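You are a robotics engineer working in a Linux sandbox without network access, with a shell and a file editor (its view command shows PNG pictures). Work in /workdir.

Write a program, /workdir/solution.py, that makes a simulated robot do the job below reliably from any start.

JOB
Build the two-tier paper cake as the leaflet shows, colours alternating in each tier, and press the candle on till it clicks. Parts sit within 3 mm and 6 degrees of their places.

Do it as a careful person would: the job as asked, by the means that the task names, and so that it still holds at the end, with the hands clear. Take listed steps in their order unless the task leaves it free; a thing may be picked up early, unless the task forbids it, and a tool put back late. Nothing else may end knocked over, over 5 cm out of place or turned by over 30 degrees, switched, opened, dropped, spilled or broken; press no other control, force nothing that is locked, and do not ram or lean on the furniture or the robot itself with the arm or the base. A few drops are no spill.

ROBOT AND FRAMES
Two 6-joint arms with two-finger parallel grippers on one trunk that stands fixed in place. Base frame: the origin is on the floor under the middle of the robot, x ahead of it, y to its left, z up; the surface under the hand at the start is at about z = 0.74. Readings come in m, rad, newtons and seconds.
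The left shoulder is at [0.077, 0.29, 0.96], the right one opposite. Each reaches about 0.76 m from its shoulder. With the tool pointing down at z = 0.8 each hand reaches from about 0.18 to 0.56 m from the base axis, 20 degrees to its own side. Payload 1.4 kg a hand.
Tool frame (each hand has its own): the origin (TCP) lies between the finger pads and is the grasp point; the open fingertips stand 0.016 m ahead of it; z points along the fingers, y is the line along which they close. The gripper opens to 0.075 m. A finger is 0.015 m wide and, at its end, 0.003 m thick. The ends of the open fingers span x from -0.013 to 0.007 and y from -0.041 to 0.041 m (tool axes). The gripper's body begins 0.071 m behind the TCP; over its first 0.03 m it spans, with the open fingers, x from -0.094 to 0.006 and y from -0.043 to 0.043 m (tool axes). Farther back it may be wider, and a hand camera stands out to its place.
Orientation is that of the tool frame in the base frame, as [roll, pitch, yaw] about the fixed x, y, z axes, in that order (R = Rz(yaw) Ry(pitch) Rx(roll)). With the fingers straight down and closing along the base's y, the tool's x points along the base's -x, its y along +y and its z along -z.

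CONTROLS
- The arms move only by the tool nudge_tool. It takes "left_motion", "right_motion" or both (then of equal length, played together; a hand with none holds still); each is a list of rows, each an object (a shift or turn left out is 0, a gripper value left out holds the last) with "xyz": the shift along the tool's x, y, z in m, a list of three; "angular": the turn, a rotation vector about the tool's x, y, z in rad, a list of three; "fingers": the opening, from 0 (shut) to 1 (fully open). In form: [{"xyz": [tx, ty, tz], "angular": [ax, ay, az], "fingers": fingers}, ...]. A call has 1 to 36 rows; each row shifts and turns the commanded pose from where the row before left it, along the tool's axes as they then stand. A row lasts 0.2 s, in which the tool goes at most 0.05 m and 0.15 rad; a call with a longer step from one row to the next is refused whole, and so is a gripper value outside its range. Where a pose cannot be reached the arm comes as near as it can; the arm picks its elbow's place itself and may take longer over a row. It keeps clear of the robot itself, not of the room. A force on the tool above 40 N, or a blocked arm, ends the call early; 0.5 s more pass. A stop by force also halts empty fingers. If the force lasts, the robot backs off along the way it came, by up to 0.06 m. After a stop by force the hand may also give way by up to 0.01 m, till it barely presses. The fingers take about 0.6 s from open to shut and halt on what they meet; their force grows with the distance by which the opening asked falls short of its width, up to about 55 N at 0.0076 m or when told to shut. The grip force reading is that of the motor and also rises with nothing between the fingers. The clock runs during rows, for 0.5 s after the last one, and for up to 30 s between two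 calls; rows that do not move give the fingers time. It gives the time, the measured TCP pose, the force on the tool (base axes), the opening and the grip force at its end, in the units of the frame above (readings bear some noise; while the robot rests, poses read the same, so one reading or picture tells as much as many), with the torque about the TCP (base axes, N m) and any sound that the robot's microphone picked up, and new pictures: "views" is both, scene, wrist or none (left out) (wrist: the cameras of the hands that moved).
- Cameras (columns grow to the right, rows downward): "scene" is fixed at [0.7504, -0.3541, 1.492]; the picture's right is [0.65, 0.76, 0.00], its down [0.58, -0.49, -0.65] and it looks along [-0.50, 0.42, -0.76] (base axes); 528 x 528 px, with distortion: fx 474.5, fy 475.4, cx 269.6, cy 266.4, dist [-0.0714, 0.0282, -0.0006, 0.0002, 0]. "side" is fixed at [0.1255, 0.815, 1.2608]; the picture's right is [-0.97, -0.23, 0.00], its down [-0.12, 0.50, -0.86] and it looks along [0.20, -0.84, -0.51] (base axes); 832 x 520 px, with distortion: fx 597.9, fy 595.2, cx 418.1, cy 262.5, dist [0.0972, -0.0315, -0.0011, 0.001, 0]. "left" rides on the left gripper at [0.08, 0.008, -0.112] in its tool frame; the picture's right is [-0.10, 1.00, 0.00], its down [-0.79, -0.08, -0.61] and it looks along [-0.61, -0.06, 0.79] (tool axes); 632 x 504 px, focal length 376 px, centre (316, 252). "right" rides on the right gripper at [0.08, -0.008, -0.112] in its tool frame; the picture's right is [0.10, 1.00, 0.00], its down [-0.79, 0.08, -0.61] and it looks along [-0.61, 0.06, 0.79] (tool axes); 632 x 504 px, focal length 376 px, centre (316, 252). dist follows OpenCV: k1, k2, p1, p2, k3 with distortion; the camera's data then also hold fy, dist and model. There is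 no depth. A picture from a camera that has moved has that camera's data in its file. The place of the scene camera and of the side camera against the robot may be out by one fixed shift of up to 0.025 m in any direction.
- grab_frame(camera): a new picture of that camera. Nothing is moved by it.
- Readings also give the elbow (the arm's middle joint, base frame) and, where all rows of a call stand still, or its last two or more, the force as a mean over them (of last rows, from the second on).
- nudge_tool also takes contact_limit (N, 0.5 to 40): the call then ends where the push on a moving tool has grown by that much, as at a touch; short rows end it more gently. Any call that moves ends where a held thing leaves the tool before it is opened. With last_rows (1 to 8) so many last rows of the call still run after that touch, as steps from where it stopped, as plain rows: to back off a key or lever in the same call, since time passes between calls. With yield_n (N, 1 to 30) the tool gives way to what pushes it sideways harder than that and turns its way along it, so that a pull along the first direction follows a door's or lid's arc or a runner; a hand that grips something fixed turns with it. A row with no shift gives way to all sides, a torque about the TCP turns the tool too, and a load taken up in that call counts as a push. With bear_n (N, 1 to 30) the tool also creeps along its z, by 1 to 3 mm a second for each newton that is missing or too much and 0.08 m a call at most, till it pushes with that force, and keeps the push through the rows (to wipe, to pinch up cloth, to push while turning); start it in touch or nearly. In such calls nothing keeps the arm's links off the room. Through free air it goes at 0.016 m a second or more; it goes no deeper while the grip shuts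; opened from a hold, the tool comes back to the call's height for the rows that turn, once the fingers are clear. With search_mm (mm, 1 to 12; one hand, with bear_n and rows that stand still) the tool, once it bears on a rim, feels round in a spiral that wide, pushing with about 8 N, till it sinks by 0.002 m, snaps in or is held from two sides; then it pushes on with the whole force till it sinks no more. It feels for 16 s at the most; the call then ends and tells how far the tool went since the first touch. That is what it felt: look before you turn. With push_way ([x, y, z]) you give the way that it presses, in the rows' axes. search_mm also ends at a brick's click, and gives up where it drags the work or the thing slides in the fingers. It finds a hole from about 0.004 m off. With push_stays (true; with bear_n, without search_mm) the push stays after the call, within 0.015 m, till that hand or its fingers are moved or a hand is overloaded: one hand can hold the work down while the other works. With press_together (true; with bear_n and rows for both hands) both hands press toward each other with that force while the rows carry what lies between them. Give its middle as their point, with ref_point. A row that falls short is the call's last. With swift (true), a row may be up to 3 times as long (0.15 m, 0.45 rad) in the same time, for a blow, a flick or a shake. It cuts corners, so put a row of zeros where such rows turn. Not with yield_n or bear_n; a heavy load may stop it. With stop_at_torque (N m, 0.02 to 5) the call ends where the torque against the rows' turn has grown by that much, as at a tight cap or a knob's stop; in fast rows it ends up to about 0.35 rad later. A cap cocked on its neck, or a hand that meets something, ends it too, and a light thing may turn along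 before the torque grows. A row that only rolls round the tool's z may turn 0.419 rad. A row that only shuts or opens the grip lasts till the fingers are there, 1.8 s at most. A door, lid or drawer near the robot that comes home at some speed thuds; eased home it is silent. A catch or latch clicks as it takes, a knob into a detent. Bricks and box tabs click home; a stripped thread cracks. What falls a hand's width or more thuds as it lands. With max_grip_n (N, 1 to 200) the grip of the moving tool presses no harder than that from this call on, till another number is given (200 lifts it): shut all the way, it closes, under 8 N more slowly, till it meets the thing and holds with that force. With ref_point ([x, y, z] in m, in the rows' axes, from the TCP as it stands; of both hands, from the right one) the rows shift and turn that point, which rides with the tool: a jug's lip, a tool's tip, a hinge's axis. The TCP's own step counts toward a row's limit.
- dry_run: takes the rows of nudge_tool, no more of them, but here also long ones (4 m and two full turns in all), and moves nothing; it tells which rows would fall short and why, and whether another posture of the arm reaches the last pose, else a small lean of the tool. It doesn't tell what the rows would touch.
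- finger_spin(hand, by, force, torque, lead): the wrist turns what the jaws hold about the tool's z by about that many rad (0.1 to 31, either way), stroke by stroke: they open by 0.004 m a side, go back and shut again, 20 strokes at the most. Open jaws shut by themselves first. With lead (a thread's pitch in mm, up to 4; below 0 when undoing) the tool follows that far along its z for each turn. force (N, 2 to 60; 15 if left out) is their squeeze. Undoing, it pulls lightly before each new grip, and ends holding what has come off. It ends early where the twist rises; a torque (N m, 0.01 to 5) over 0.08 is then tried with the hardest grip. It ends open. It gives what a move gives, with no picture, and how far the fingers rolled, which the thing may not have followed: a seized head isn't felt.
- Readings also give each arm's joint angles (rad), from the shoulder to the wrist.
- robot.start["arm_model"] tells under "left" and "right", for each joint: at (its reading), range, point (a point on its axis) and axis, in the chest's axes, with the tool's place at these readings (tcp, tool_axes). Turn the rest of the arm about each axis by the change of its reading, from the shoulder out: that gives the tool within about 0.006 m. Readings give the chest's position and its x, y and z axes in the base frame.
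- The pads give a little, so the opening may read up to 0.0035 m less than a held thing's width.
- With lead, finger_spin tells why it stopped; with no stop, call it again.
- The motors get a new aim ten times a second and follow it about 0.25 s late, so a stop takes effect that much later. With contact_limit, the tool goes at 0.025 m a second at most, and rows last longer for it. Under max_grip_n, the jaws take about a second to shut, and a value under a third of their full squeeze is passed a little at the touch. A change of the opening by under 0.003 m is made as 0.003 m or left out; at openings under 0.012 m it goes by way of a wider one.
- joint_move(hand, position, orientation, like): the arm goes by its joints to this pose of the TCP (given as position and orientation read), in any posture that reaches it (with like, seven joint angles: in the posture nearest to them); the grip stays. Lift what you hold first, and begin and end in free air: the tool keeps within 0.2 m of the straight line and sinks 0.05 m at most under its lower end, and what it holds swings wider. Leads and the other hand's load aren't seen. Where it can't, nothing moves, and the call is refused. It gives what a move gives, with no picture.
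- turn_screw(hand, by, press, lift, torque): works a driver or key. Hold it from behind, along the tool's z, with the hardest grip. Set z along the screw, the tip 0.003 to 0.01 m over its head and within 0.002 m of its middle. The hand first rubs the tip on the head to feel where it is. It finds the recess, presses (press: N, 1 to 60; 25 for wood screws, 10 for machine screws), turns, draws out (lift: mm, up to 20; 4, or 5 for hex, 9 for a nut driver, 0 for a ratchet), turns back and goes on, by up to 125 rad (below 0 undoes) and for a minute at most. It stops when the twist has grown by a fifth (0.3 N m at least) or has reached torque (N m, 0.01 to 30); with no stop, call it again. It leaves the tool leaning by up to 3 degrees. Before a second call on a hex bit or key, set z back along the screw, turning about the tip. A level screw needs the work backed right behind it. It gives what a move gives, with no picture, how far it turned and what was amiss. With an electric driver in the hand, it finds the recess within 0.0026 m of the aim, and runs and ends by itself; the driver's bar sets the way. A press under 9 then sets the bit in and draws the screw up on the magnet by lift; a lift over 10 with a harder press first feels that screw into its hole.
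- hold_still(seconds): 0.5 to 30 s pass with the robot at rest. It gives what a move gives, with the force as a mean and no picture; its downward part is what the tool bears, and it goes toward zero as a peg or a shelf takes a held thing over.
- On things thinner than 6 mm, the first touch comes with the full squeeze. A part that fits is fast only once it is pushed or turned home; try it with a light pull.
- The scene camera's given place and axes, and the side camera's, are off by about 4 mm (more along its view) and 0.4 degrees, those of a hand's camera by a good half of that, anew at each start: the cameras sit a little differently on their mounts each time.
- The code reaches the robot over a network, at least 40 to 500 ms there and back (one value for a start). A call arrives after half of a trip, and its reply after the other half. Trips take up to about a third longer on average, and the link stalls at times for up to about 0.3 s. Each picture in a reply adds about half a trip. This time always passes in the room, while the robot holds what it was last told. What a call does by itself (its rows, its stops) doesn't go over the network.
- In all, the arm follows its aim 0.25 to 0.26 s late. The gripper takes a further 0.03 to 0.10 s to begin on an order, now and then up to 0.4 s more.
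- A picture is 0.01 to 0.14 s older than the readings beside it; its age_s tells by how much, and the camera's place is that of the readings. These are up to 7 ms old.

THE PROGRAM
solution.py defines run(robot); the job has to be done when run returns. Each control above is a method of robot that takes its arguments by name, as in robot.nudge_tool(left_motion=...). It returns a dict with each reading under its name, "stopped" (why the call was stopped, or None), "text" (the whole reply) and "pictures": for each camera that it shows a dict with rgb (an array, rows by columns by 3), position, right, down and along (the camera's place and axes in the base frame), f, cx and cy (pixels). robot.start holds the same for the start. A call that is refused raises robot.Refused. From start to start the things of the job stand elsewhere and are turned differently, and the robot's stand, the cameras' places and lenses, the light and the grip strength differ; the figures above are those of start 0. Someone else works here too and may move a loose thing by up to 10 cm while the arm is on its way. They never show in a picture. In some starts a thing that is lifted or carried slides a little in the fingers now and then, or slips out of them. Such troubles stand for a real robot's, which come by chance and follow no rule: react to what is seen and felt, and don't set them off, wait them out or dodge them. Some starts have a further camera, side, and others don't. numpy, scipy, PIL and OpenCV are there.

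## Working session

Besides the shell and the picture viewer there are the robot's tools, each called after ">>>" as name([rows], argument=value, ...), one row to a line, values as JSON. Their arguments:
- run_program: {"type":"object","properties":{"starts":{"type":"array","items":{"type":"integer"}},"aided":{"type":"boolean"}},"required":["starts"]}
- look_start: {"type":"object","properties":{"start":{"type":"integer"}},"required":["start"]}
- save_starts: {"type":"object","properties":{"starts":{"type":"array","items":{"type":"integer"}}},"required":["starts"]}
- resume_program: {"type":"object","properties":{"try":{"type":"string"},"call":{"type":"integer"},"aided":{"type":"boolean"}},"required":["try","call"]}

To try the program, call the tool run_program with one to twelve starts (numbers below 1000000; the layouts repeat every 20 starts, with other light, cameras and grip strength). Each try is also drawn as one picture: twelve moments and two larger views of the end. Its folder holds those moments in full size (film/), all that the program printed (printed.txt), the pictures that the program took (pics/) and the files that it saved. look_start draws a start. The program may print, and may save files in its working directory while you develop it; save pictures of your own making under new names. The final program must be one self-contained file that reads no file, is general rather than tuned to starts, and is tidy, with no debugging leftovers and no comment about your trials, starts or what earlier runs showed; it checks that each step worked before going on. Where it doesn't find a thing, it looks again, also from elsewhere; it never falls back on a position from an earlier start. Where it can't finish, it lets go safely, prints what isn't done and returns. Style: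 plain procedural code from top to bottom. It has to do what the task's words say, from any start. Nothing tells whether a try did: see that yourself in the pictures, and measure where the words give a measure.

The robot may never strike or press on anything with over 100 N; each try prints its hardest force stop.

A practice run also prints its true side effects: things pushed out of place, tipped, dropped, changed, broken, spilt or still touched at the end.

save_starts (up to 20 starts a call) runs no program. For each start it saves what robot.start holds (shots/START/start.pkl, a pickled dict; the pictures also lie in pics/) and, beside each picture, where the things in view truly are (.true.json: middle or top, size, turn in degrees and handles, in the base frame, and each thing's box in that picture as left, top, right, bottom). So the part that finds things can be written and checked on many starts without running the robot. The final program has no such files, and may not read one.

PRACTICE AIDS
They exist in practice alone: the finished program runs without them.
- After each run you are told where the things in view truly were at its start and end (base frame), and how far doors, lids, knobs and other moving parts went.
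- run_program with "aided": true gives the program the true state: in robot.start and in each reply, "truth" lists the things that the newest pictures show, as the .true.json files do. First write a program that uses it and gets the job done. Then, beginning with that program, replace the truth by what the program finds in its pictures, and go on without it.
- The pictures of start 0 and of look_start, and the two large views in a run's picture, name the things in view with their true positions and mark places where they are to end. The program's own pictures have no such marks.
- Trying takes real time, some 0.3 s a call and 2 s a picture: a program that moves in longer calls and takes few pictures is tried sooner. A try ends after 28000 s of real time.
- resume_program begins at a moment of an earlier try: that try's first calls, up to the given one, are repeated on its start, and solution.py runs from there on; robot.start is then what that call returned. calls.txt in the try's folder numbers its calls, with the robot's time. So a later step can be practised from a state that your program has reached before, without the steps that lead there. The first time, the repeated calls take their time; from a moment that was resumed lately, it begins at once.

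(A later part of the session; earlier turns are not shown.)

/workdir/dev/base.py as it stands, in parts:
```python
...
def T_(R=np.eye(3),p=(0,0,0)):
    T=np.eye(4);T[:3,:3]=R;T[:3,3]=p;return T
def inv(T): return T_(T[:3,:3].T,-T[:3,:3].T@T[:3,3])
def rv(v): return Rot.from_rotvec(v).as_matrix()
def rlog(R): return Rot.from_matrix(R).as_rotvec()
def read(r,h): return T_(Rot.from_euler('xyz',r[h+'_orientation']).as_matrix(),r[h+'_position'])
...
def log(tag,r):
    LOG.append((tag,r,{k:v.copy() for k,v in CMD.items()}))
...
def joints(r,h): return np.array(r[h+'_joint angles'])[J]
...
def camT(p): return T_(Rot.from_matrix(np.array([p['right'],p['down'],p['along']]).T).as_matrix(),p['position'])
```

View /workdir/tmp/m.png

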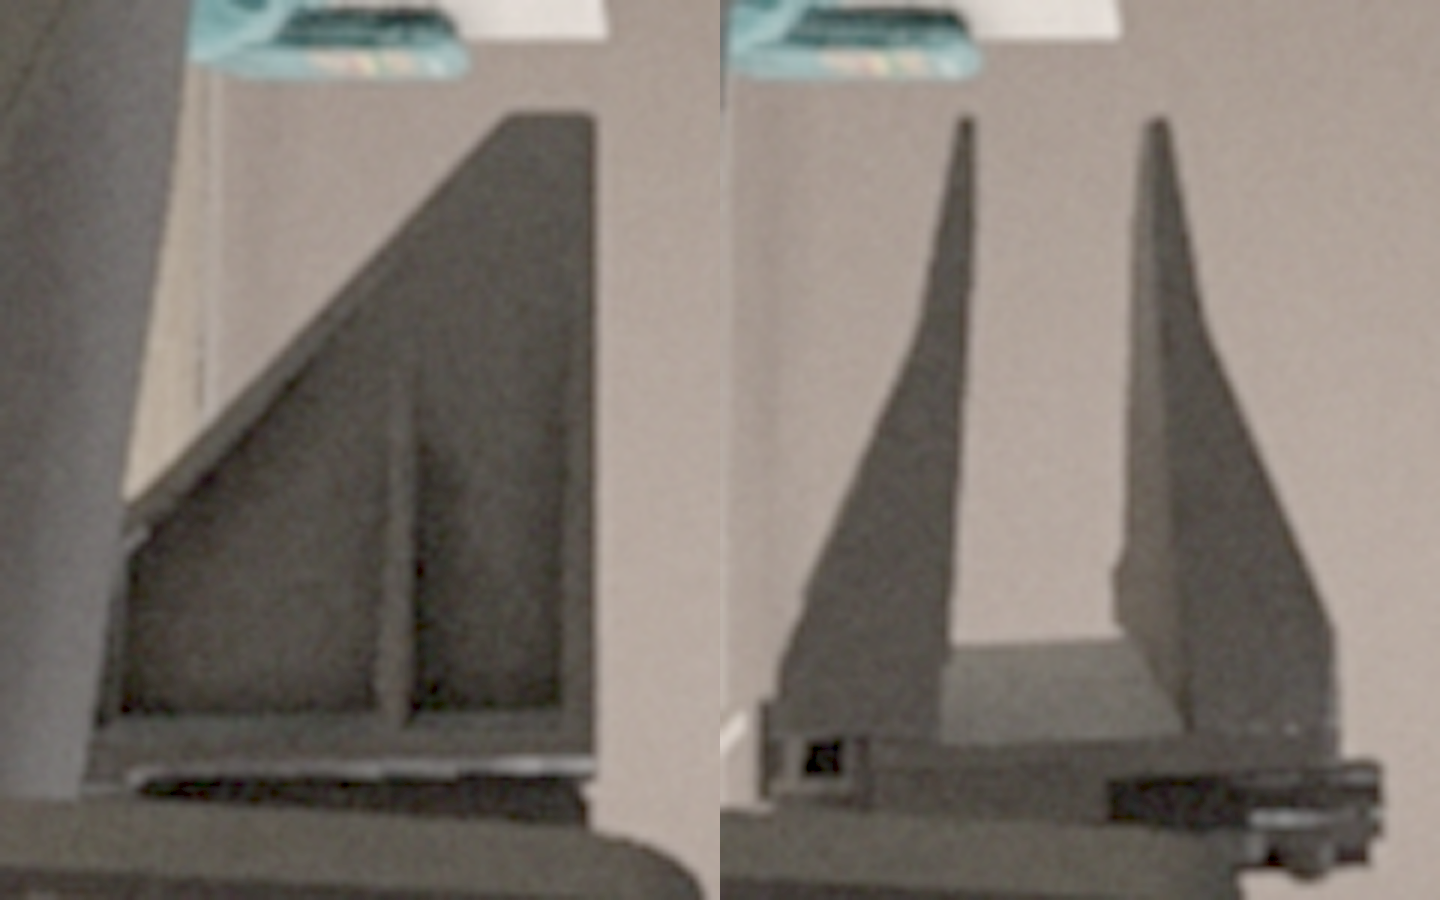

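```bash
cd /workdir; python3 - <<'E'
import cv2,numpy as np
def c(n,x,y,w=240,h=200): return cv2.resize(cv2.imread(f'tmp/{n}.png')[y:y+h,x:x+w],(600,500),interpolation=cv2.INTER_CUBIC)
ims=[c('e1_9',250,100),c('e1_17',205,0,264,220),c('e1_22',220,80),c('e1_13',170,70),c('e1_20',250,80,264,220),c('e3_14_right',210,0)]
cv2.imwrite('tmp/m.png',np.vstack([np.hstack(ims[:3]),np.hstack(ims[3:])]))
E
```

```text
(no output)
```

View /workdir/tmp/m.png

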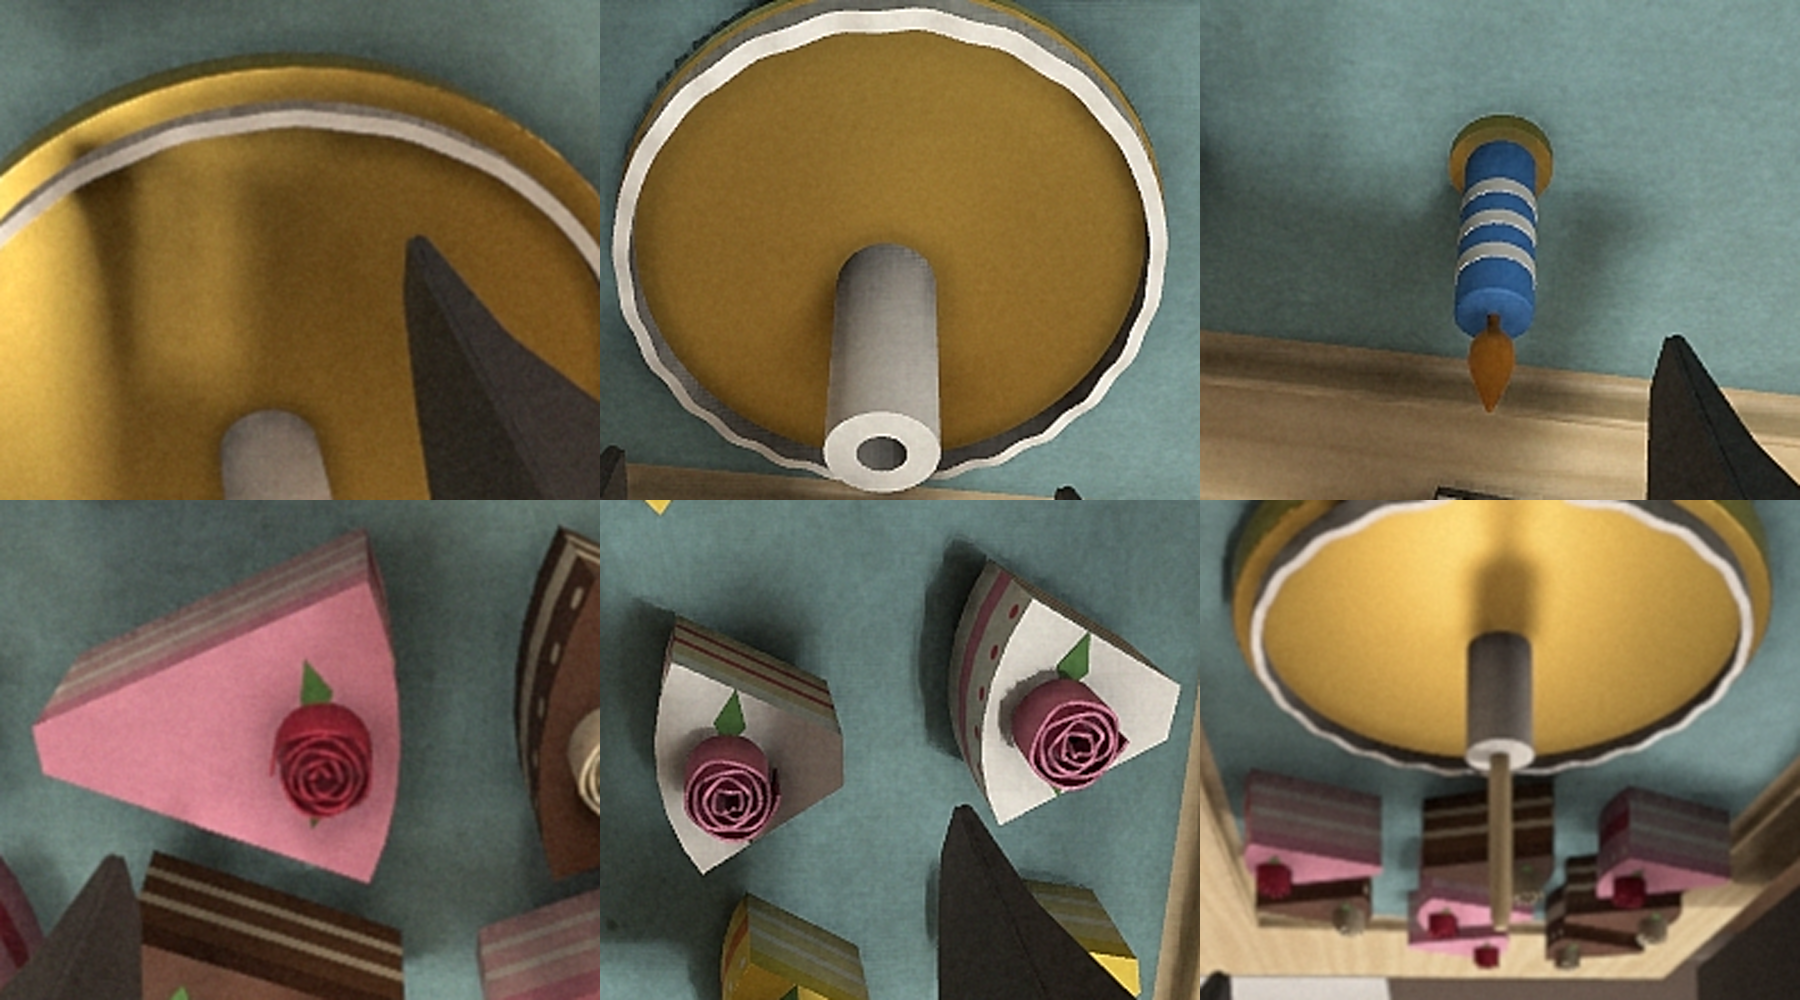

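```bash
cd /workdir; cat > dev/vis0.py <<'E'
# parametric shapes and a plain edge fitter, used only to measure the parts
import cv2
from base import *
G0=dict(Lxi=.012,Lyi=.0045,Lxo=.0786,Lyo=.0323,LR=.085,LH=.040,Lrx=.068,Lrr=.009,LrH=.054,
        Sxi=.012,Syi=.0065,Sxo=.0452,Syo=.0255,SR=.052,SH=.032,Srx=.036,Srr=.009,SrH=.046,
        DR=.097,Dt=.012,DRi=.087,DRo=.090,Dh=.019,Dhr=.010,DhH=.052,Ddr=.003,DdH=.118,
        BR=.0565,Bt=.003,BRi=.053,BRo=.056,Bh=.009,Bhr=.010,BhH=.051,Bor=.0042,
        CR=.010,Ct=.003,Cr=.007,CH=.045,Cf=.067,
        Fx=.007,Fz=.016,Ft0=.0025,Fh1=.025,Ft1=.0065,Ft2=.022,Fw=-.004,Fw2=-.044,Fin=.0008)
Z=np.array([0,0,1.])
def seg(a,b,n,inw,face,cls,tag):
    a=np.array(a,float);b=np.array(b,float);t=((np.arange(n)+.5)/n)[:,None];d=(b-a)/np.linalg.norm(b-a)
    return [(np.r_[p,d,inw,face],cls,tag) for p in a+t*(b-a)]
def circ(r,z,n,inw,face,cls,tag,cx=0,a0=-np.pi,a1=np.pi):
    o=[]
    for a in a0+(np.arange(n)+.5)/n*(a1-a0):
        e=np.array([np.cos(a),np.sin(a),0]);o.append((np.r_[e*r+[cx,0,z],np.cross(Z,e),inw[0]*e+inw[1]*Z,face*e],cls,tag))
    return o
def limbs(r,z0,z1,n,eye,cls,tag,cx=0):
    v=eye[:2]-[cx,0];d=np.linalg.norm(v);o=[]
    for s in(-1,1):
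        a=np.arctan2(v[1],v[0])+s*np.arccos(min(1,r/d));e=np.array([np.cos(a),np.sin(a),0])
        o+=seg(e*r+[cx,0,z0],e*r+[cx,0,z1],n,-e,0*e,cls,tag)
    return o
def prism(xy,z0,z1):
    xy=np.array(xy);d=np.roll(xy,-1,0)-xy;n=np.c_[d[:,1],-d[:,0],0*d[:,0]];n/=np.linalg.norm(n,axis=1)[:,None]
    return np.vstack([np.c_[n,(n[:,:2]*xy).sum(1)],[0,0,1,z1],[0,0,-1,-z0]])
def cyl(r,z0,z1,cx=0,n=16):
    a=np.arange(n)*2*np.pi/n;return prism(np.c_[cx+r*np.cos(a),r*np.sin(a)],z0,z1)
def shape(kind,G,eye):
    E=[];S=[];O=np.zeros(3)
    if kind in('pink','brown','yellow','white'):
        k='L' if kind in('pink','brown') else 'S';g=lambda n:G[k+n];n=20 if k=='L' else 12
        xi,yi,xo,yo,R,H=[g(x) for x in('xi','yi','xo','yo','R','H')]
        rr=((R-xo)**2+yo**2)/(2*(R-xo));am=np.arcsin(yo/rr)
        for z,cl,tg in((H,kind,'top'),(0,'side','bot')):
            for s in(-1,1):
                m=np.array([-(yo-yi),s*(xo-xi),0]);m/=np.linalg.norm(m)
                E+=seg([xi,s*yi,z],[xo,s*yo,z],n,-m if z else Z,O if z else m,cl,k+tg+'side')
            E+=seg([xi,-yi,z],[xi,yi,z],3,[1,0,0] if z else Z,O if z else [-1,0,0],cl,k+tg+'tip')
            E+=circ(rr,z,n,(-1,0) if z else (0,1),0 if z else 1,cl,k+tg+'arc',R-rr,-am,am)
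        for x,y in((xi,yi),(xi,-yi),(xo,yo),(xo,-yo)):
            E+=seg([x,y,0],[x,y,H],6,[R*.6-x,-y,0],O,'side',k+'vert')
        E+=circ(g('rr'),g('rH'),16,(-1,0),0,'rose',k+'rosetop',g('rx'))+circ(g('rr')*.9,H,16,(0,1),1,'rose',k+'rosebot',g('rx'))+limbs(g('rr'),H+.004,g('rH'),3,eye,'rose',k+'roselimb',g('rx'))
        a=np.linspace(-am,am,7);S=[prism(np.vstack([[xi,yi],[xi,-yi],np.c_[R-rr+rr*np.cos(a),rr*np.sin(a)]]),0,H),cyl(g('rr'),H,g('rH'),g('rx'))]
    elif kind in('drum','board'):
        k=kind[0].upper();g=lambda n:G[k+n];n=120 if k=='D' else 72
        E+=circ(g('R'),0,n,(0,1),1,'side',k+'bot')+circ(g('R'),g('t'),n,(-1,0),-1 if k=='D' else 1,'gold',k+'top')
        E+=circ(g('Ro'),g('h'),n,(-1,0),0,'rim',k+'rimo')+circ(g('Ri'),g('h'),n,(1,0),0,'rim',k+'rimi')
        E+=circ(g('Ri'),g('t'),n,(-1,0),-1,'gold',k+'flooro')
        if k=='D': E+=circ(g('Ro'),g('t'),n,(1,0),1,'gold',k+'floori')
        E+=circ(g('hr'),g('hH'),20,(-1,0),0,'rim',k+'hubtop')+circ(g('hr'),g('t'),20,(1,0),1,'gold',k+'hubbot')+limbs(g('hr'),g('t'),g('hH'),10,eye,'grey',k+'hublimb')
        S=[cyl(g('hr'),g('t'),g('hH'))]
        if k=='D':
            E+=limbs(g('dr'),g('hH'),g('dH')-.003,14,eye,'dowel','Ddowel')+circ(g('dr')*.7,g('dH'),8,(-1,0),-1,'dowel','Dtip');S+=[cyl(g('dr'),g('hH'),g('dH')),cyl(g('R')-.001,0,g('t')-.001,n=32)]
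        else: E+=circ(g('or'),g('hH'),12,(1,0),0,'rim','Bhole');S+=[cyl(g('R')-.001,0,g('t')-.001,n=32)]
    elif kind=='candle':
        g=lambda n:G['C'+n]
        E+=circ(g('R'),0,20,(0,1),1,'side','Cbot')+circ(g('R'),g('t'),20,(-1,0),-1,'gold','Ctop')+circ(g('r'),g('t'),16,(0,1),1,'blue','Cfoot')+circ(g('r'),g('H'),16,(-1,0),0,'blue','Chead')+limbs(g('r'),g('t'),g('H'),14,eye,'blue','Climb')
        S=[cyl(g('r'),g('t'),g('H')),cyl(.004,g('H'),g('f'))]
    elif kind.startswith('finger'):
        s=1 if kind[-1]=='+' else -1;x,z,h1=G['Fx'],G['Fz'],G['Fh1'];y=np.array([0,s,0.])
        E+=seg([x,s*G['Ft0'],z],[x,s*G['Ft1'],z-h1],12,-y,O,'dark','Fo1')+seg([x,s*G['Ft1'],z-h1],[x,s*G['Ft2'],z-.062],14,-y,O,'dark','Fo2')[:11]
        E+=seg([x,0,z],[x,s*G['Ft0'],z],2,-Z,O,'dark','Ftip')+seg([x,0,z],[G['Fw'],0,z],5,y,O,'dark','Ftip2')+seg([G['Fw'],0,z],[G['Fw2'],s*G['Fin'],z-.04],16,y,O,'dark','Fin')
    return np.array([e[0] for e in E]),np.array([e[1] for e in E]),np.array([e[2] for e in E]),S
def fingers_solid(gap,m=.003):
    S=[]
    for s in(-1,1):
        for t,k,za,zb in((.0025,.16,-.009,.016+m),(-.004,.42,-.08,-.009)):
            S.append(np.array([[1,0,0,.007+m],[-1,0,1,.02+m*1.4],[0,0,1,zb],[0,0,-1,-za],[0,-s,0,-gap/2+m],[0,s,k,gap/2+t+k*.016+m]]))
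    return S+[np.array([[1,0,0,.012],[0,0,1,-.056],[0,0,-1,.2],[-1,0,0,.1]])]
def hidden(P,eye,T,planes):
    n=planes[:,:3]@T[:3,:3].T;d=planes[:,3]+n@T[:3,3]
    a=P@n.T-d;b=(n@eye-d)-a
    t=-a/np.where(np.abs(b)<1e-12,1e-12,b)
    return np.maximum(np.where(b<0,t,0).max(1),0)<np.minimum(np.where(b>=0,t,1).min(1),1)
F=375.6
def proj(C,P):
    Q=(P-C[:3,3])@C[:3,:3];return Q[:,:2]/Q[:,2:]*F+[315.5,251.5],Q[:,2]
def samples(C,bodies,G,tool=None,gap=0):
    eye=C[:3,3];A=[];sol=[]
    for i,(kind,T) in enumerate(bodies):
        E,cl,tg,S=shape(kind,G,(inv(T)@np.r_[eye,1])[:3])
        W=(E.reshape(-1,4,3)@T[:3,:3].T);W[:,0]+=T[:3,3]
        A.append((W,cl,tg,np.full(len(E),i),np.arange(len(E))));sol+=[(T,s) for s in S]
    W,cl,tg,bi,ei=[np.concatenate(x) for x in zip(*A)]
    if tool is not None: sol+=[(tool,s) for s in fingers_solid(gap)]
    uv,z=proj(C,W[:,0]);v=eye-W[:,0];v/=np.linalg.norm(v,axis=1)[:,None]
    t=proj(C,W[:,0]+1e-4*W[:,1])[0]-uv;tl=np.linalg.norm(t,axis=1);t/=tl[:,None]+1e-12
    ok=(z>.03)&(uv[:,0]>4)&(uv[:,0]<628)&(uv[:,1]>4)&(uv[:,1]<500)&((np.abs(W[:,3]).sum(1)==0)|((W[:,3]*v).sum(1)>.15))&(tl*z/F/1e-4>.3)
    n=np.c_[t[:,1],-t[:,0]];n*=-np.sign(((proj(C,W[:,0]+1e-4*W[:,2])[0]-uv)*n).sum(1)+1e-15)[:,None]
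    idx=np.flatnonzero(ok)
    for T,s in sol: idx=idx[~hidden(W[idx,0]+.002*v[idx],eye,T,s)]
    return dict(P=W[idx,0],uv=uv[idx],n=n[idx],cl=cl[idx],tg=tg[idx],bi=bi[idx],ei=ei[idx])
def lab(rgb): return cv2.GaussianBlur(cv2.cvtColor(rgb.astype(np.float32)/255,cv2.COLOR_RGB2Lab),(0,0),.8)
def profile(im,S,R):
    s=np.arange(-R-1,R+2);t=S['n'][:,::-1]*[1,-1];o=0
    for k in(-1.5,0,1.5):
        xy=(S['uv'][:,None]+k*t[:,None]+s[None,:,None]*S['n'][:,None]).astype(np.float32)
        o=o+cv2.remap(im,xy[...,0],xy[...,1],cv2.INTER_LINEAR,borderMode=cv2.BORDER_REPLICATE)/3
    return np.linalg.norm(o[:,2:]-o[:,:-2],axis=2)
def peaks(g,R):
    a,b,c=g[:,:-2],g[:,1:-1],g[:,2:];pk=(b>a)&(b>=c)
    off=np.arange(-R+1,R)+np.where(pk,.5*(a-c)/np.minimum(a-2*b+c,-1e-6),0)
    return off,np.where(pk,b*b/(b*b+36),0)
def jac(C,S):
    Q=(S['P']-C[:3,3])@C[:3,:3];n=S['n']
    g=(np.c_[n,-(n*Q[:,:2]).sum(1)/Q[:,2]]*F/Q[:,2:])@C[:3,:3].T
    return g
def twist(T,x,c): R=rv(x[3:]);return T_(R,c+x[:3]-R@c)@T
def fitcam(im,C,bodies,G,X,gap,R=6,sig=(3,2,1.5,1,.7),coarse=False,dof=None):
    S=samples(C,bodies,G,None if X is None else C@inv(X),gap)
    if len(S['P'])<20: return C,S,0
    g=profile(im,S,R);off,w=peaks(g,R);gj=jac(C,S);Jm=-np.c_[gj,np.cross(S['P']-C[:3,3],gj)]
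    x=np.zeros(6);Pi=np.diag(1/np.array([.02]*3+[.05]*3 if dof is None else dof)**2)
    if coarse:
        m=cv2.GaussianBlur(g*g/(g*g+100),(9,1),1.5);m-=m.mean(1,keepdims=True)
        a=np.arange(-R,R+1,2)/F;Wd=np.array(np.meshgrid(a,a,np.radians([-4,-2,0,2,4]))).reshape(3,-1).T@C[:3,:3].T
        k=np.clip(np.rint(Wd@Jm[::2,3:].T).astype(int)+R,0,2*R);sc=m[::2][np.arange(k.shape[1]),k].sum(1)
        return twist(C,np.r_[0,0,0,Wd[sc.argmax()]],C[:3,3]),S,0
    for sg in sig:
        for _ in range(3):
            e=off-(Jm@x)[:,None];p=w*np.exp(-.5*(e/sg)**2);tot=p.sum(1);y=(p*off).sum(1)/(tot+1e-9);wt=tot/(tot+.2)
            x=np.linalg.solve((Jm.T*wt)@Jm/sg**2+Pi,(Jm.T*wt)@y/sg**2)
    S['obs']=S['uv']+y[:,None]*S['n'];S['w']=wt
    return twist(C,x,C[:3,3]),S,wt.mean()
def draw(rgb,C,bodies,G,X,gap,k=2):
    S=samples(C,bodies,G,None if X is None else C@inv(X),gap);im=cv2.resize(rgb[:,:,::-1],None,fx=k,fy=k,interpolation=cv2.INTER_CUBIC)
    for u in S['uv']: cv2.circle(im,tuple(np.rint(((u+.5)*k-.5)*16).astype(int)),16,(0,255,0),-1,cv2.LINE_AA,4)
    return im
def truth_bodies(things,G=G0):
    B=[]
    for t in things:
        n=t['name'].split();R=rv([0,0,np.radians(t['yaw'])]);c=np.array(t['centre']);c[2]=t['foot_top_z'][0]
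        if 'wedge' in n: B.append((n[1],T_(R,c-R@[.0485 if n[0]=='large' else .032,0,0])))
        else: B.append(('drum' if 'drum' in n else 'board',T_(np.eye(3),c)))
    return B
import json,glob
def truth_start(s):
    T={}
    for f in glob.glob(f'/workdir/shots/{s}/pics/*.true.json'):
        for t in json.load(open(f))['things']: T[(t['name'],tuple(t['centre']))]=t
    return [T[k] for k in sorted(T)]
E
cat > dev/ba1.py <<'E'
from vis0 import *
out=[]
for run,st,skip in(('003_start10',10,(4,5,6)),('005_start4',4,(2,3,4,5,7,8,9,10,32,33,34,35,36,37,38,39))):
    L=pickle.load(open(f'runs/{run}/log.pkl','rb'));B=truth_bodies(truth_start(st))
    for i,(t,r,c) in enumerate(L):
        if i in skip: continue
        for h in('left','right'):
            if h not in r.get('pictures',{}): continue
            p=r['pictures'][h];C0=camT(p);X=inv(read(r,h))@C0;im=lab(p['rgb']);gap=r[h+'_finger_gap']
            C=fitcam(im,C0,B,G0,X,gap,50,coarse=True)[0];C=fitcam(im,C,B,G0,X,gap,20,coarse=True)[0]
            C=fitcam(im,C,B,G0,X,gap,14,(6,4,3))[0]
            for _ in range(2): C,S,q=fitcam(im,C,B,G0,X,gap)
            D=inv(read(r,h))@C@inv(X)
            print(st,i,h,len(S['P']),round(q,2),(D[:3,3]*1e3).round(1),np.degrees(rlog(D[:3,:3])).round(1))
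            out.append(dict(st=st,i=i,h=h,C=C,X=X,gap=gap,rgb=p['rgb'],q=q,read=read(r,h),joints=joints(r,h)))
            cv2.imwrite(f'tmp/f_{st}_{i}_{h}.png',draw(p['rgb'],C,B,G0,X,gap))
pickle.dump(out,open('tmp/ba1.pkl','wb'))
E
time python3 dev/ba1.py
```

```text
10 0 left 1023 0.64 [-2.3  6.9  1. ] [-2.2  4.2 -2. ]
10 0 right 1108 0.7 [-1.2 -4.   1.6] [2.2 1.7 1.5]
10 1 right 677 0.74 [ 1.2  4.5 -0.7] [0.7 2.3 1.6]
10 2 left 888 0.65 [-4.6 10.9  2.1] [-2.9  3.7 -1.9]
10 3 left 622 0.69 [-1.9 11.   2. ] [-2.8  3.4 -2. ]
10 7 left 725 0.62 [-2.9  8.2  4.1] [-2.8  4.4 -1.6]
10 8 left 631 0.62 [10.6  7.3  4.4] [ 1.4  4.4 -2. ]
10 9 left 252 0.52 [16.1  3.2  3.6] [ 3.   3.5 -0.7]
10 10 left 859 0.64 [ 1.  -0.5  2.6] [-0.7  4.4 -1.3]
10 11 left 730 0.63 [2.2 3.6 0.5] [-1.1  4.8 -1.8]
10 12 left 574 0.6 [ 4.7 -3.3  2.5] [-3.6  2.7 -1.3]
10 13 left 590 0.65 [ 1.6 -3.6  5.1] [ 4.6  0.9 -2.2]
10 14 left 1190 0.66 [ 1.  -4.4  3. ] [ 0.5  4.4 -1.6]
10 15 right 250 0.75 [ 1.3 -0.  -1.1] [0.9 1.9 2.2]
10 16 right 241 0.74 [ 2.1 -0.9 -2.5] [0.9 2.5 0.8]
10 17 right 247 0.68 [ 4.9 -0.4  3. ] [ 0.5  2.9 -0.1]
10 18 right 711 0.7 [-1.4 -2.5  1.9] [1.5 1.5 1.4]
10 19 right 610 0.67 [-0.3 -2.8 -0.3] [1.5 2.5 1.4]
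10 20 right 484 0.66 [ 8.1 -0.4  1.9] [-0.9  2.2  1.9]
10 21 right 382 0.71 [1.4 0.2 1.8] [1.9 1.3 0.9]
10 22 right 321 0.69 [ 4.2 -3.2  5. ] [2.1 2.6 1. ]
10 23 right 521 0.66 [16.4 -9.3 15.9] [1.8 6.1 1.1]
10 24 right 670 0.66 [-14.2  -4.2  -2.6] [0.1 0.8 1.5]
4 0 left 1043 0.63 [-2.8  3.9 -3.7] [-1.6  0.7  1.6]
4 0 right 790 0.63 [-1.8 -8.  -3.1] [2.1 2.8 0.9]
4 14 right 1230 0.63 [ 9.9 -0.6 -5.8] [-2.2  1.   3.7]
4 17 right 1203 0.64 [ 9.5  0.  -4.3] [-2.4  0.9  3.5]
4 20 right 1220 0.63 [ 9.   0.5 -4.6] [-2.3  0.9  3.5]
4 24 left 587 0.61 [ 0.1  3.4 -2.9] [0.4 1.2 1.8]
4 25 left 831 0.63 [-0.3  2.  -1.5] [0.4 1.2 1.6]
4 26 left 788 0.63 [-1.   2.9 -3.1] [-0.3  1.4  1.7]
4 27 left 624 0.63 [-0.8  4.2 -2.8] [-1.   1.3  1.7]
4 28 left 503 0.63 [ 0.5  1.5 -3.3] [-1.4  0.7  1.8]
4 29 left 857 0.64 [-1.   3.  -2.6] [-1.6 -0.1  1.7]
4 30 left 679 0.62 [-0.9  2.3 -2.6] [-1.5 -0.4  1.8]
4 31 left 751 0.63 [ 1.4  1.7 -2.3] [-1.4 -0.8  1.9]
4 41 right 478 0.63 [-7.6 -0.6  1.6] [ 3.2 -0.7 -0.1]
4 42 right 352 0.66 [-1.7 -3.7  0.8] [ 3.1  1.2 -0.1]
4 43 right 518 0.65 [-4.2 -8.9 -0.3] [2.5 2.  0.7]
4 44 right 518 0.68 [ 0.3 -9.2 -1.3] [1.8 3.2 0.8]
4 45 right 630 0.62 [ 5.3 -5.6 -1.6] [-0.1  3.5  0.8]
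4 46 right 813 0.67 [ 9.1 -6.8 -1.8] [-1.3  3.4  1.4]
4 47 right 971 0.64 [11.4 -3.4 -3.3] [-2.2  2.7  1.9]
4 48 right 667 0.68 [12.5  0.6 -4.3] [-3.2  1.6  2.2]
4 50 right 946 0.59 [-12.6  -9.4   6.4] [ 4.1 -0.2 -0. ]
4 51 right 823 0.6 [ -3.1 -12.6   3.2] [ 3.4  1.7 -0.4]
4 52 right 950 0.66 [  0.2 -17.3   3.3] [ 2.9  2.8 -0. ]
4 53 right 567 0.51 [  2.6 -15.4   3.7] [2.8 2.9 1. ]
4 54 right 551 0.65 [  9.9 -10.7  -1.4] [-0.7  4.   0.8]
4 55 right 482 0.63 [12.4 -7.6 -1.3] [-1.8  3.2  1.1]
4 56 right 549 0.68 [17.9 -3.5 -1.6] [-2.6  3.1  1.4]
4 57 right 555 0.6 [19.   1.5 -0.7] [-3.6  1.8  1.4]
real	0m30.611s
user	0m40.008s
sys	0m1.081s
```

```bash
cd /workdir; export OMP_NUM_THREADS=1; cat > dev/ba2.py <<'E'
from vis0 import *
V=pickle.load(open('tmp/ba1.pkl','rb'))
V=[v for v in V if v['q']>0.55 and (v['st'],v['i']) not in((10,23),(10,24))]
B={s:truth_bodies(truth_start(s)) for s in(10,4)}
def floor(C,u,z): d=C[:3,:3]@[(u[0]-315.5)/F,(u[1]-251.5)/F,1];return C[:3,3]+d*(z-C[2,3])/d[2]
v=[v for v in V if (v['st'],v['i'])==(10,22)][0];B[10].append(('candle',T_(np.eye(3),floor(v['C'],(340.4,141),0.745))))
B0={s:[b[1].copy() for b in B[s]] for s in B}
G=dict(G0);keys=[k for k in G if k[0]!='F']
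for v in V: v['im']=lab(v['rgb'])
for it in range(7):
    nk=len(keys);ob={};n=nk
    for s in B:
        for j in range(len(B[s])): ob[s,j]=n;n+=4
    N=n+6*len(V);H=np.zeros((N,N));b=np.zeros(N);stat={}
    for vi,v in enumerate(V):
        bod=B[v['st']];C,S,q=fitcam(v['im'],v['C'],bod,G,v['X'],v['gap'],7 if it<3 else 4,(3,2,1.5) if it<3 else (1.5,1,.7),dof=[1e-5]*6 if it else None)
        C=v['C'];gj=jac(C,S);r=((S['obs']-S['uv'])*S['n']).sum(1);w=S['w']/(1+(r/(2 if it<3 else .8))**2)
        Jm=np.zeros((len(r),N));Jm[:,n+6*vi:n+6*vi+6]=-np.c_[gj,np.cross(S['P']-C[:3,3],gj)]
        for j in set(S['bi']):
            m=np.flatnonzero(S['bi']==j);kind,T=bod[j];eye=(inv(T)@np.r_[C[:3,3],1])[:3];o=ob[v['st'],j]
            Jm[m,o:o+3]=gj[m];Jm[m,o+3]=np.cross(S['P'][m]-T[:3,3],gj[m])[:,2]
            pre={'pink':'L','brown':'L','yellow':'S','white':'S'}.get(kind,kind[0].upper());E0=shape(kind,G,eye)[0][S['ei'][m],:3]
            for ki,k in enumerate(keys):
                if k[0]==pre:
                    Jm[m,ki]=(((shape(kind,{**G,k:G[k]+1e-5},eye)[0][S['ei'][m],:3]-E0)/1e-5)@T[:3,:3].T*gj[m]).sum(1)
        ww=w*np.array([.1 if('rose' in t or 'vert' in t or 'bot' in t) else 1 for t in S['tg']])/4
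        H+=(Jm.T*ww)@Jm;b+=(Jm.T*ww)@r
        for t,rr,w_ in zip(S['tg'],r,S['w']): stat.setdefault(t,[]).append((rr,w_))
    d=np.zeros(N);e=np.zeros(N)
    d[:nk]=1/.003**2;e[:nk]=[G0[k]-G[k] for k in keys]
    for k in('LR','SR'): d[keys.index(k)]=1/.0001**2
    for (s,j),o in ob.items():
        kind,T=B[s][j];d[o:o+4]=1/np.array([.0004,.0004,.0003 if kind=='board' else 1e-5,.006])**2
        if kind=='candle': d[o:o+2]=1e3
        e[o:o+3]=B0[s][j][:3,3]-T[:3,3];e[o+3]=rlog(B0[s][j][:3,:3]@T[:3,:3].T)[2]
    d[n:]=1
    x=np.linalg.solve(H+np.diag(d),b+d*e)
    for ki,k in enumerate(keys): G[k]+=x[ki]
    for (s,j),o in ob.items(): kind,T=B[s][j];B[s][j]=(kind,twist(T,np.r_[x[o:o+3],0,0,x[o+3]],T[:3,3]))
    for vi,v in enumerate(V): v['C']=twist(v['C'],x[n+6*vi:n+6*vi+6],v['C'][:3,3])
print({k:round(float(G[k])*1e3,2) for k in keys})
for t,a in sorted(stat.items()): a=np.array(a);print(t,len(a),'w%.2f'%a[:,1].mean(),'med %.2f mad %.2f'%(np.median(a[a[:,1]>.3,0]),np.median(np.abs(a[a[:,1]>.3,0]))),end=' | ')
for v in V:
    del v['im'];cv2.imwrite(f"tmp/f_{v['st']}_{v['i']}_{v['h']}.png",draw(v['rgb'],v['C'],B[v['st']],G,v['X'],v['gap']))
pickle.dump((G,B,V),open('tmp/ba2.pkl','wb'))
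E
time python3 dev/ba2.py; python3 -c "
import cv2,numpy as np
g=lambda n:cv2.imread(f'tmp/f_{n}.png')[:600,100:1100]
cv2.imwrite('tmp/m.png',np.vstack([np.hstack([g('10_22_right'),g('10_11_left')]),np.hstack([g('10_20_right'),g('4_14_right')])]))"
```

```text
{'Lxi': 12.19, 'Lyi': 5.07, 'Lxo': 78.55, 'Lyo': 32.59, 'LR': 84.95, 'LH': 39.34, 'Lrx': 68.87, 'Lrr': 8.99, 'LrH': 52.92, 'Sxi': 11.61, 'Syi': 6.06, 'Sxo': 45.27, 'Syo': 25.47, 'SR': 52.01, 'SH': 31.63, 'Srx': 36.33, 'Srr': 9.05, 'SrH': 44.84, 'DR': 96.34, 'Dt': 12.11, 'DRi': 86.73, 'DRo': 90.36, 'Dh': 18.93, 'Dhr': 12.57, 'DhH': 52.29, 'Ddr': 3.97, 'DdH': 116.48, 'BR': 55.93, 'Bt': 2.85, 'BRi': 52.41, 'BRo': 55.78, 'Bh': 8.93, 'Bhr': 10.56, 'BhH': 50.61, 'Bor': 4.4, 'CR': 10.95, 'Ct': 3.85, 'Cr': 7.42, 'CH': 45.14, 'Cf': 67.0}
Bbot 332 w0.45 med 0.63 mad 0.83 | Bflooro 497 w0.72 med -0.01 mad 0.09 | Bhole 168 w0.81 med 0.08 mad 0.26 | Bhubbot 129 w0.80 med 0.03 mad 0.10 | Bhublimb 314 w0.79 med 0.02 mad 0.11 | Bhubtop 284 w0.74 med -0.04 mad 0.12 | Brimi 1074 w0.80 med 0.05 mad 0.20 | Brimo 1061 w0.77 med 0.05 mad 0.25 | Btop 334 w0.62 med -0.04 mad 0.21 | Cbot 86 w0.79 med -0.18 mad 0.18 | Cfoot 65 w0.82 med 0.02 mad 0.09 | Chead 126 w0.70 med -0.06 mad 0.16 | Climb 277 w0.70 med 0.04 mad 0.23 | Ctop 38 w0.75 med 0.14 mad 0.19 | Dbot 861 w0.64 med 0.45 mad 0.47 | Ddowel 448 w0.75 med 0.02 mad 0.27 | Dfloori 909 w0.75 med 0.10 mad 0.13 | Dflooro 1315 w0.73 med -0.04 mad 0.13 | Dhubbot 175 w0.81 med -0.00 mad 0.13 | Dhublimb 400 w0.79 med -0.08 mad 0.18 | Dhubtop 375 w0.81 med 0.11 mad 0.14 | Drimi 2652 w0.79 med 0.04 mad 0.24 | Drimo 2608 w0.78 med 0.12 mad 0.25 | Dtip 47 w0.70 med -0.19 mad 0.59 | Dtop 1314 w0.67 med 0.00 mad 0.30 | Lbotarc 667 w0.77 med -0.38 mad 0.38 | Lbotside 1710 w0.71 med -0.01 mad 0.13 |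 Lbottip 89 w0.76 med -0.14 mad 0.17 | Lrosebot 451 w0.46 med -0.28 mad 0.66 | Lroselimb 570 w0.55 med 0.25 mad 0.60 | Lrosetop 1582 w0.51 med -0.05 mad 0.57 | Ltoparc 1846 w0.76 med -0.00 mad 0.17 | Ltopside 4236 w0.78 med 0.05 mad 0.17 | Ltoptip 336 w0.79 med -0.05 mad 0.22 | Lvert 1603 w0.63 med -0.21 mad 0.32 | Sbotarc 111 w0.69 med -0.23 mad 0.23 | Sbotside 521 w0.76 med -0.16 mad 0.18 | Sbottip 40 w0.68 med -0.22 mad 0.22 | Srosebot 189 w0.36 med 0.66 mad 0.67 | Sroselimb 339 w0.60 med 0.26 mad 0.72 | Srosetop 1022 w0.61 med 0.04 mad 0.40 | Stoparc 813 w0.81 med -0.00 mad 0.11 | Stopside 1391 w0.79 med 0.01 mad 0.09 | Stoptip 164 w0.82 med 0.02 mad 0.10 | Svert 762 w0.66 med -0.15 mad 0.28 | 
real	2m34.875s
user	2m33.915s
sys	0m0.415s
```

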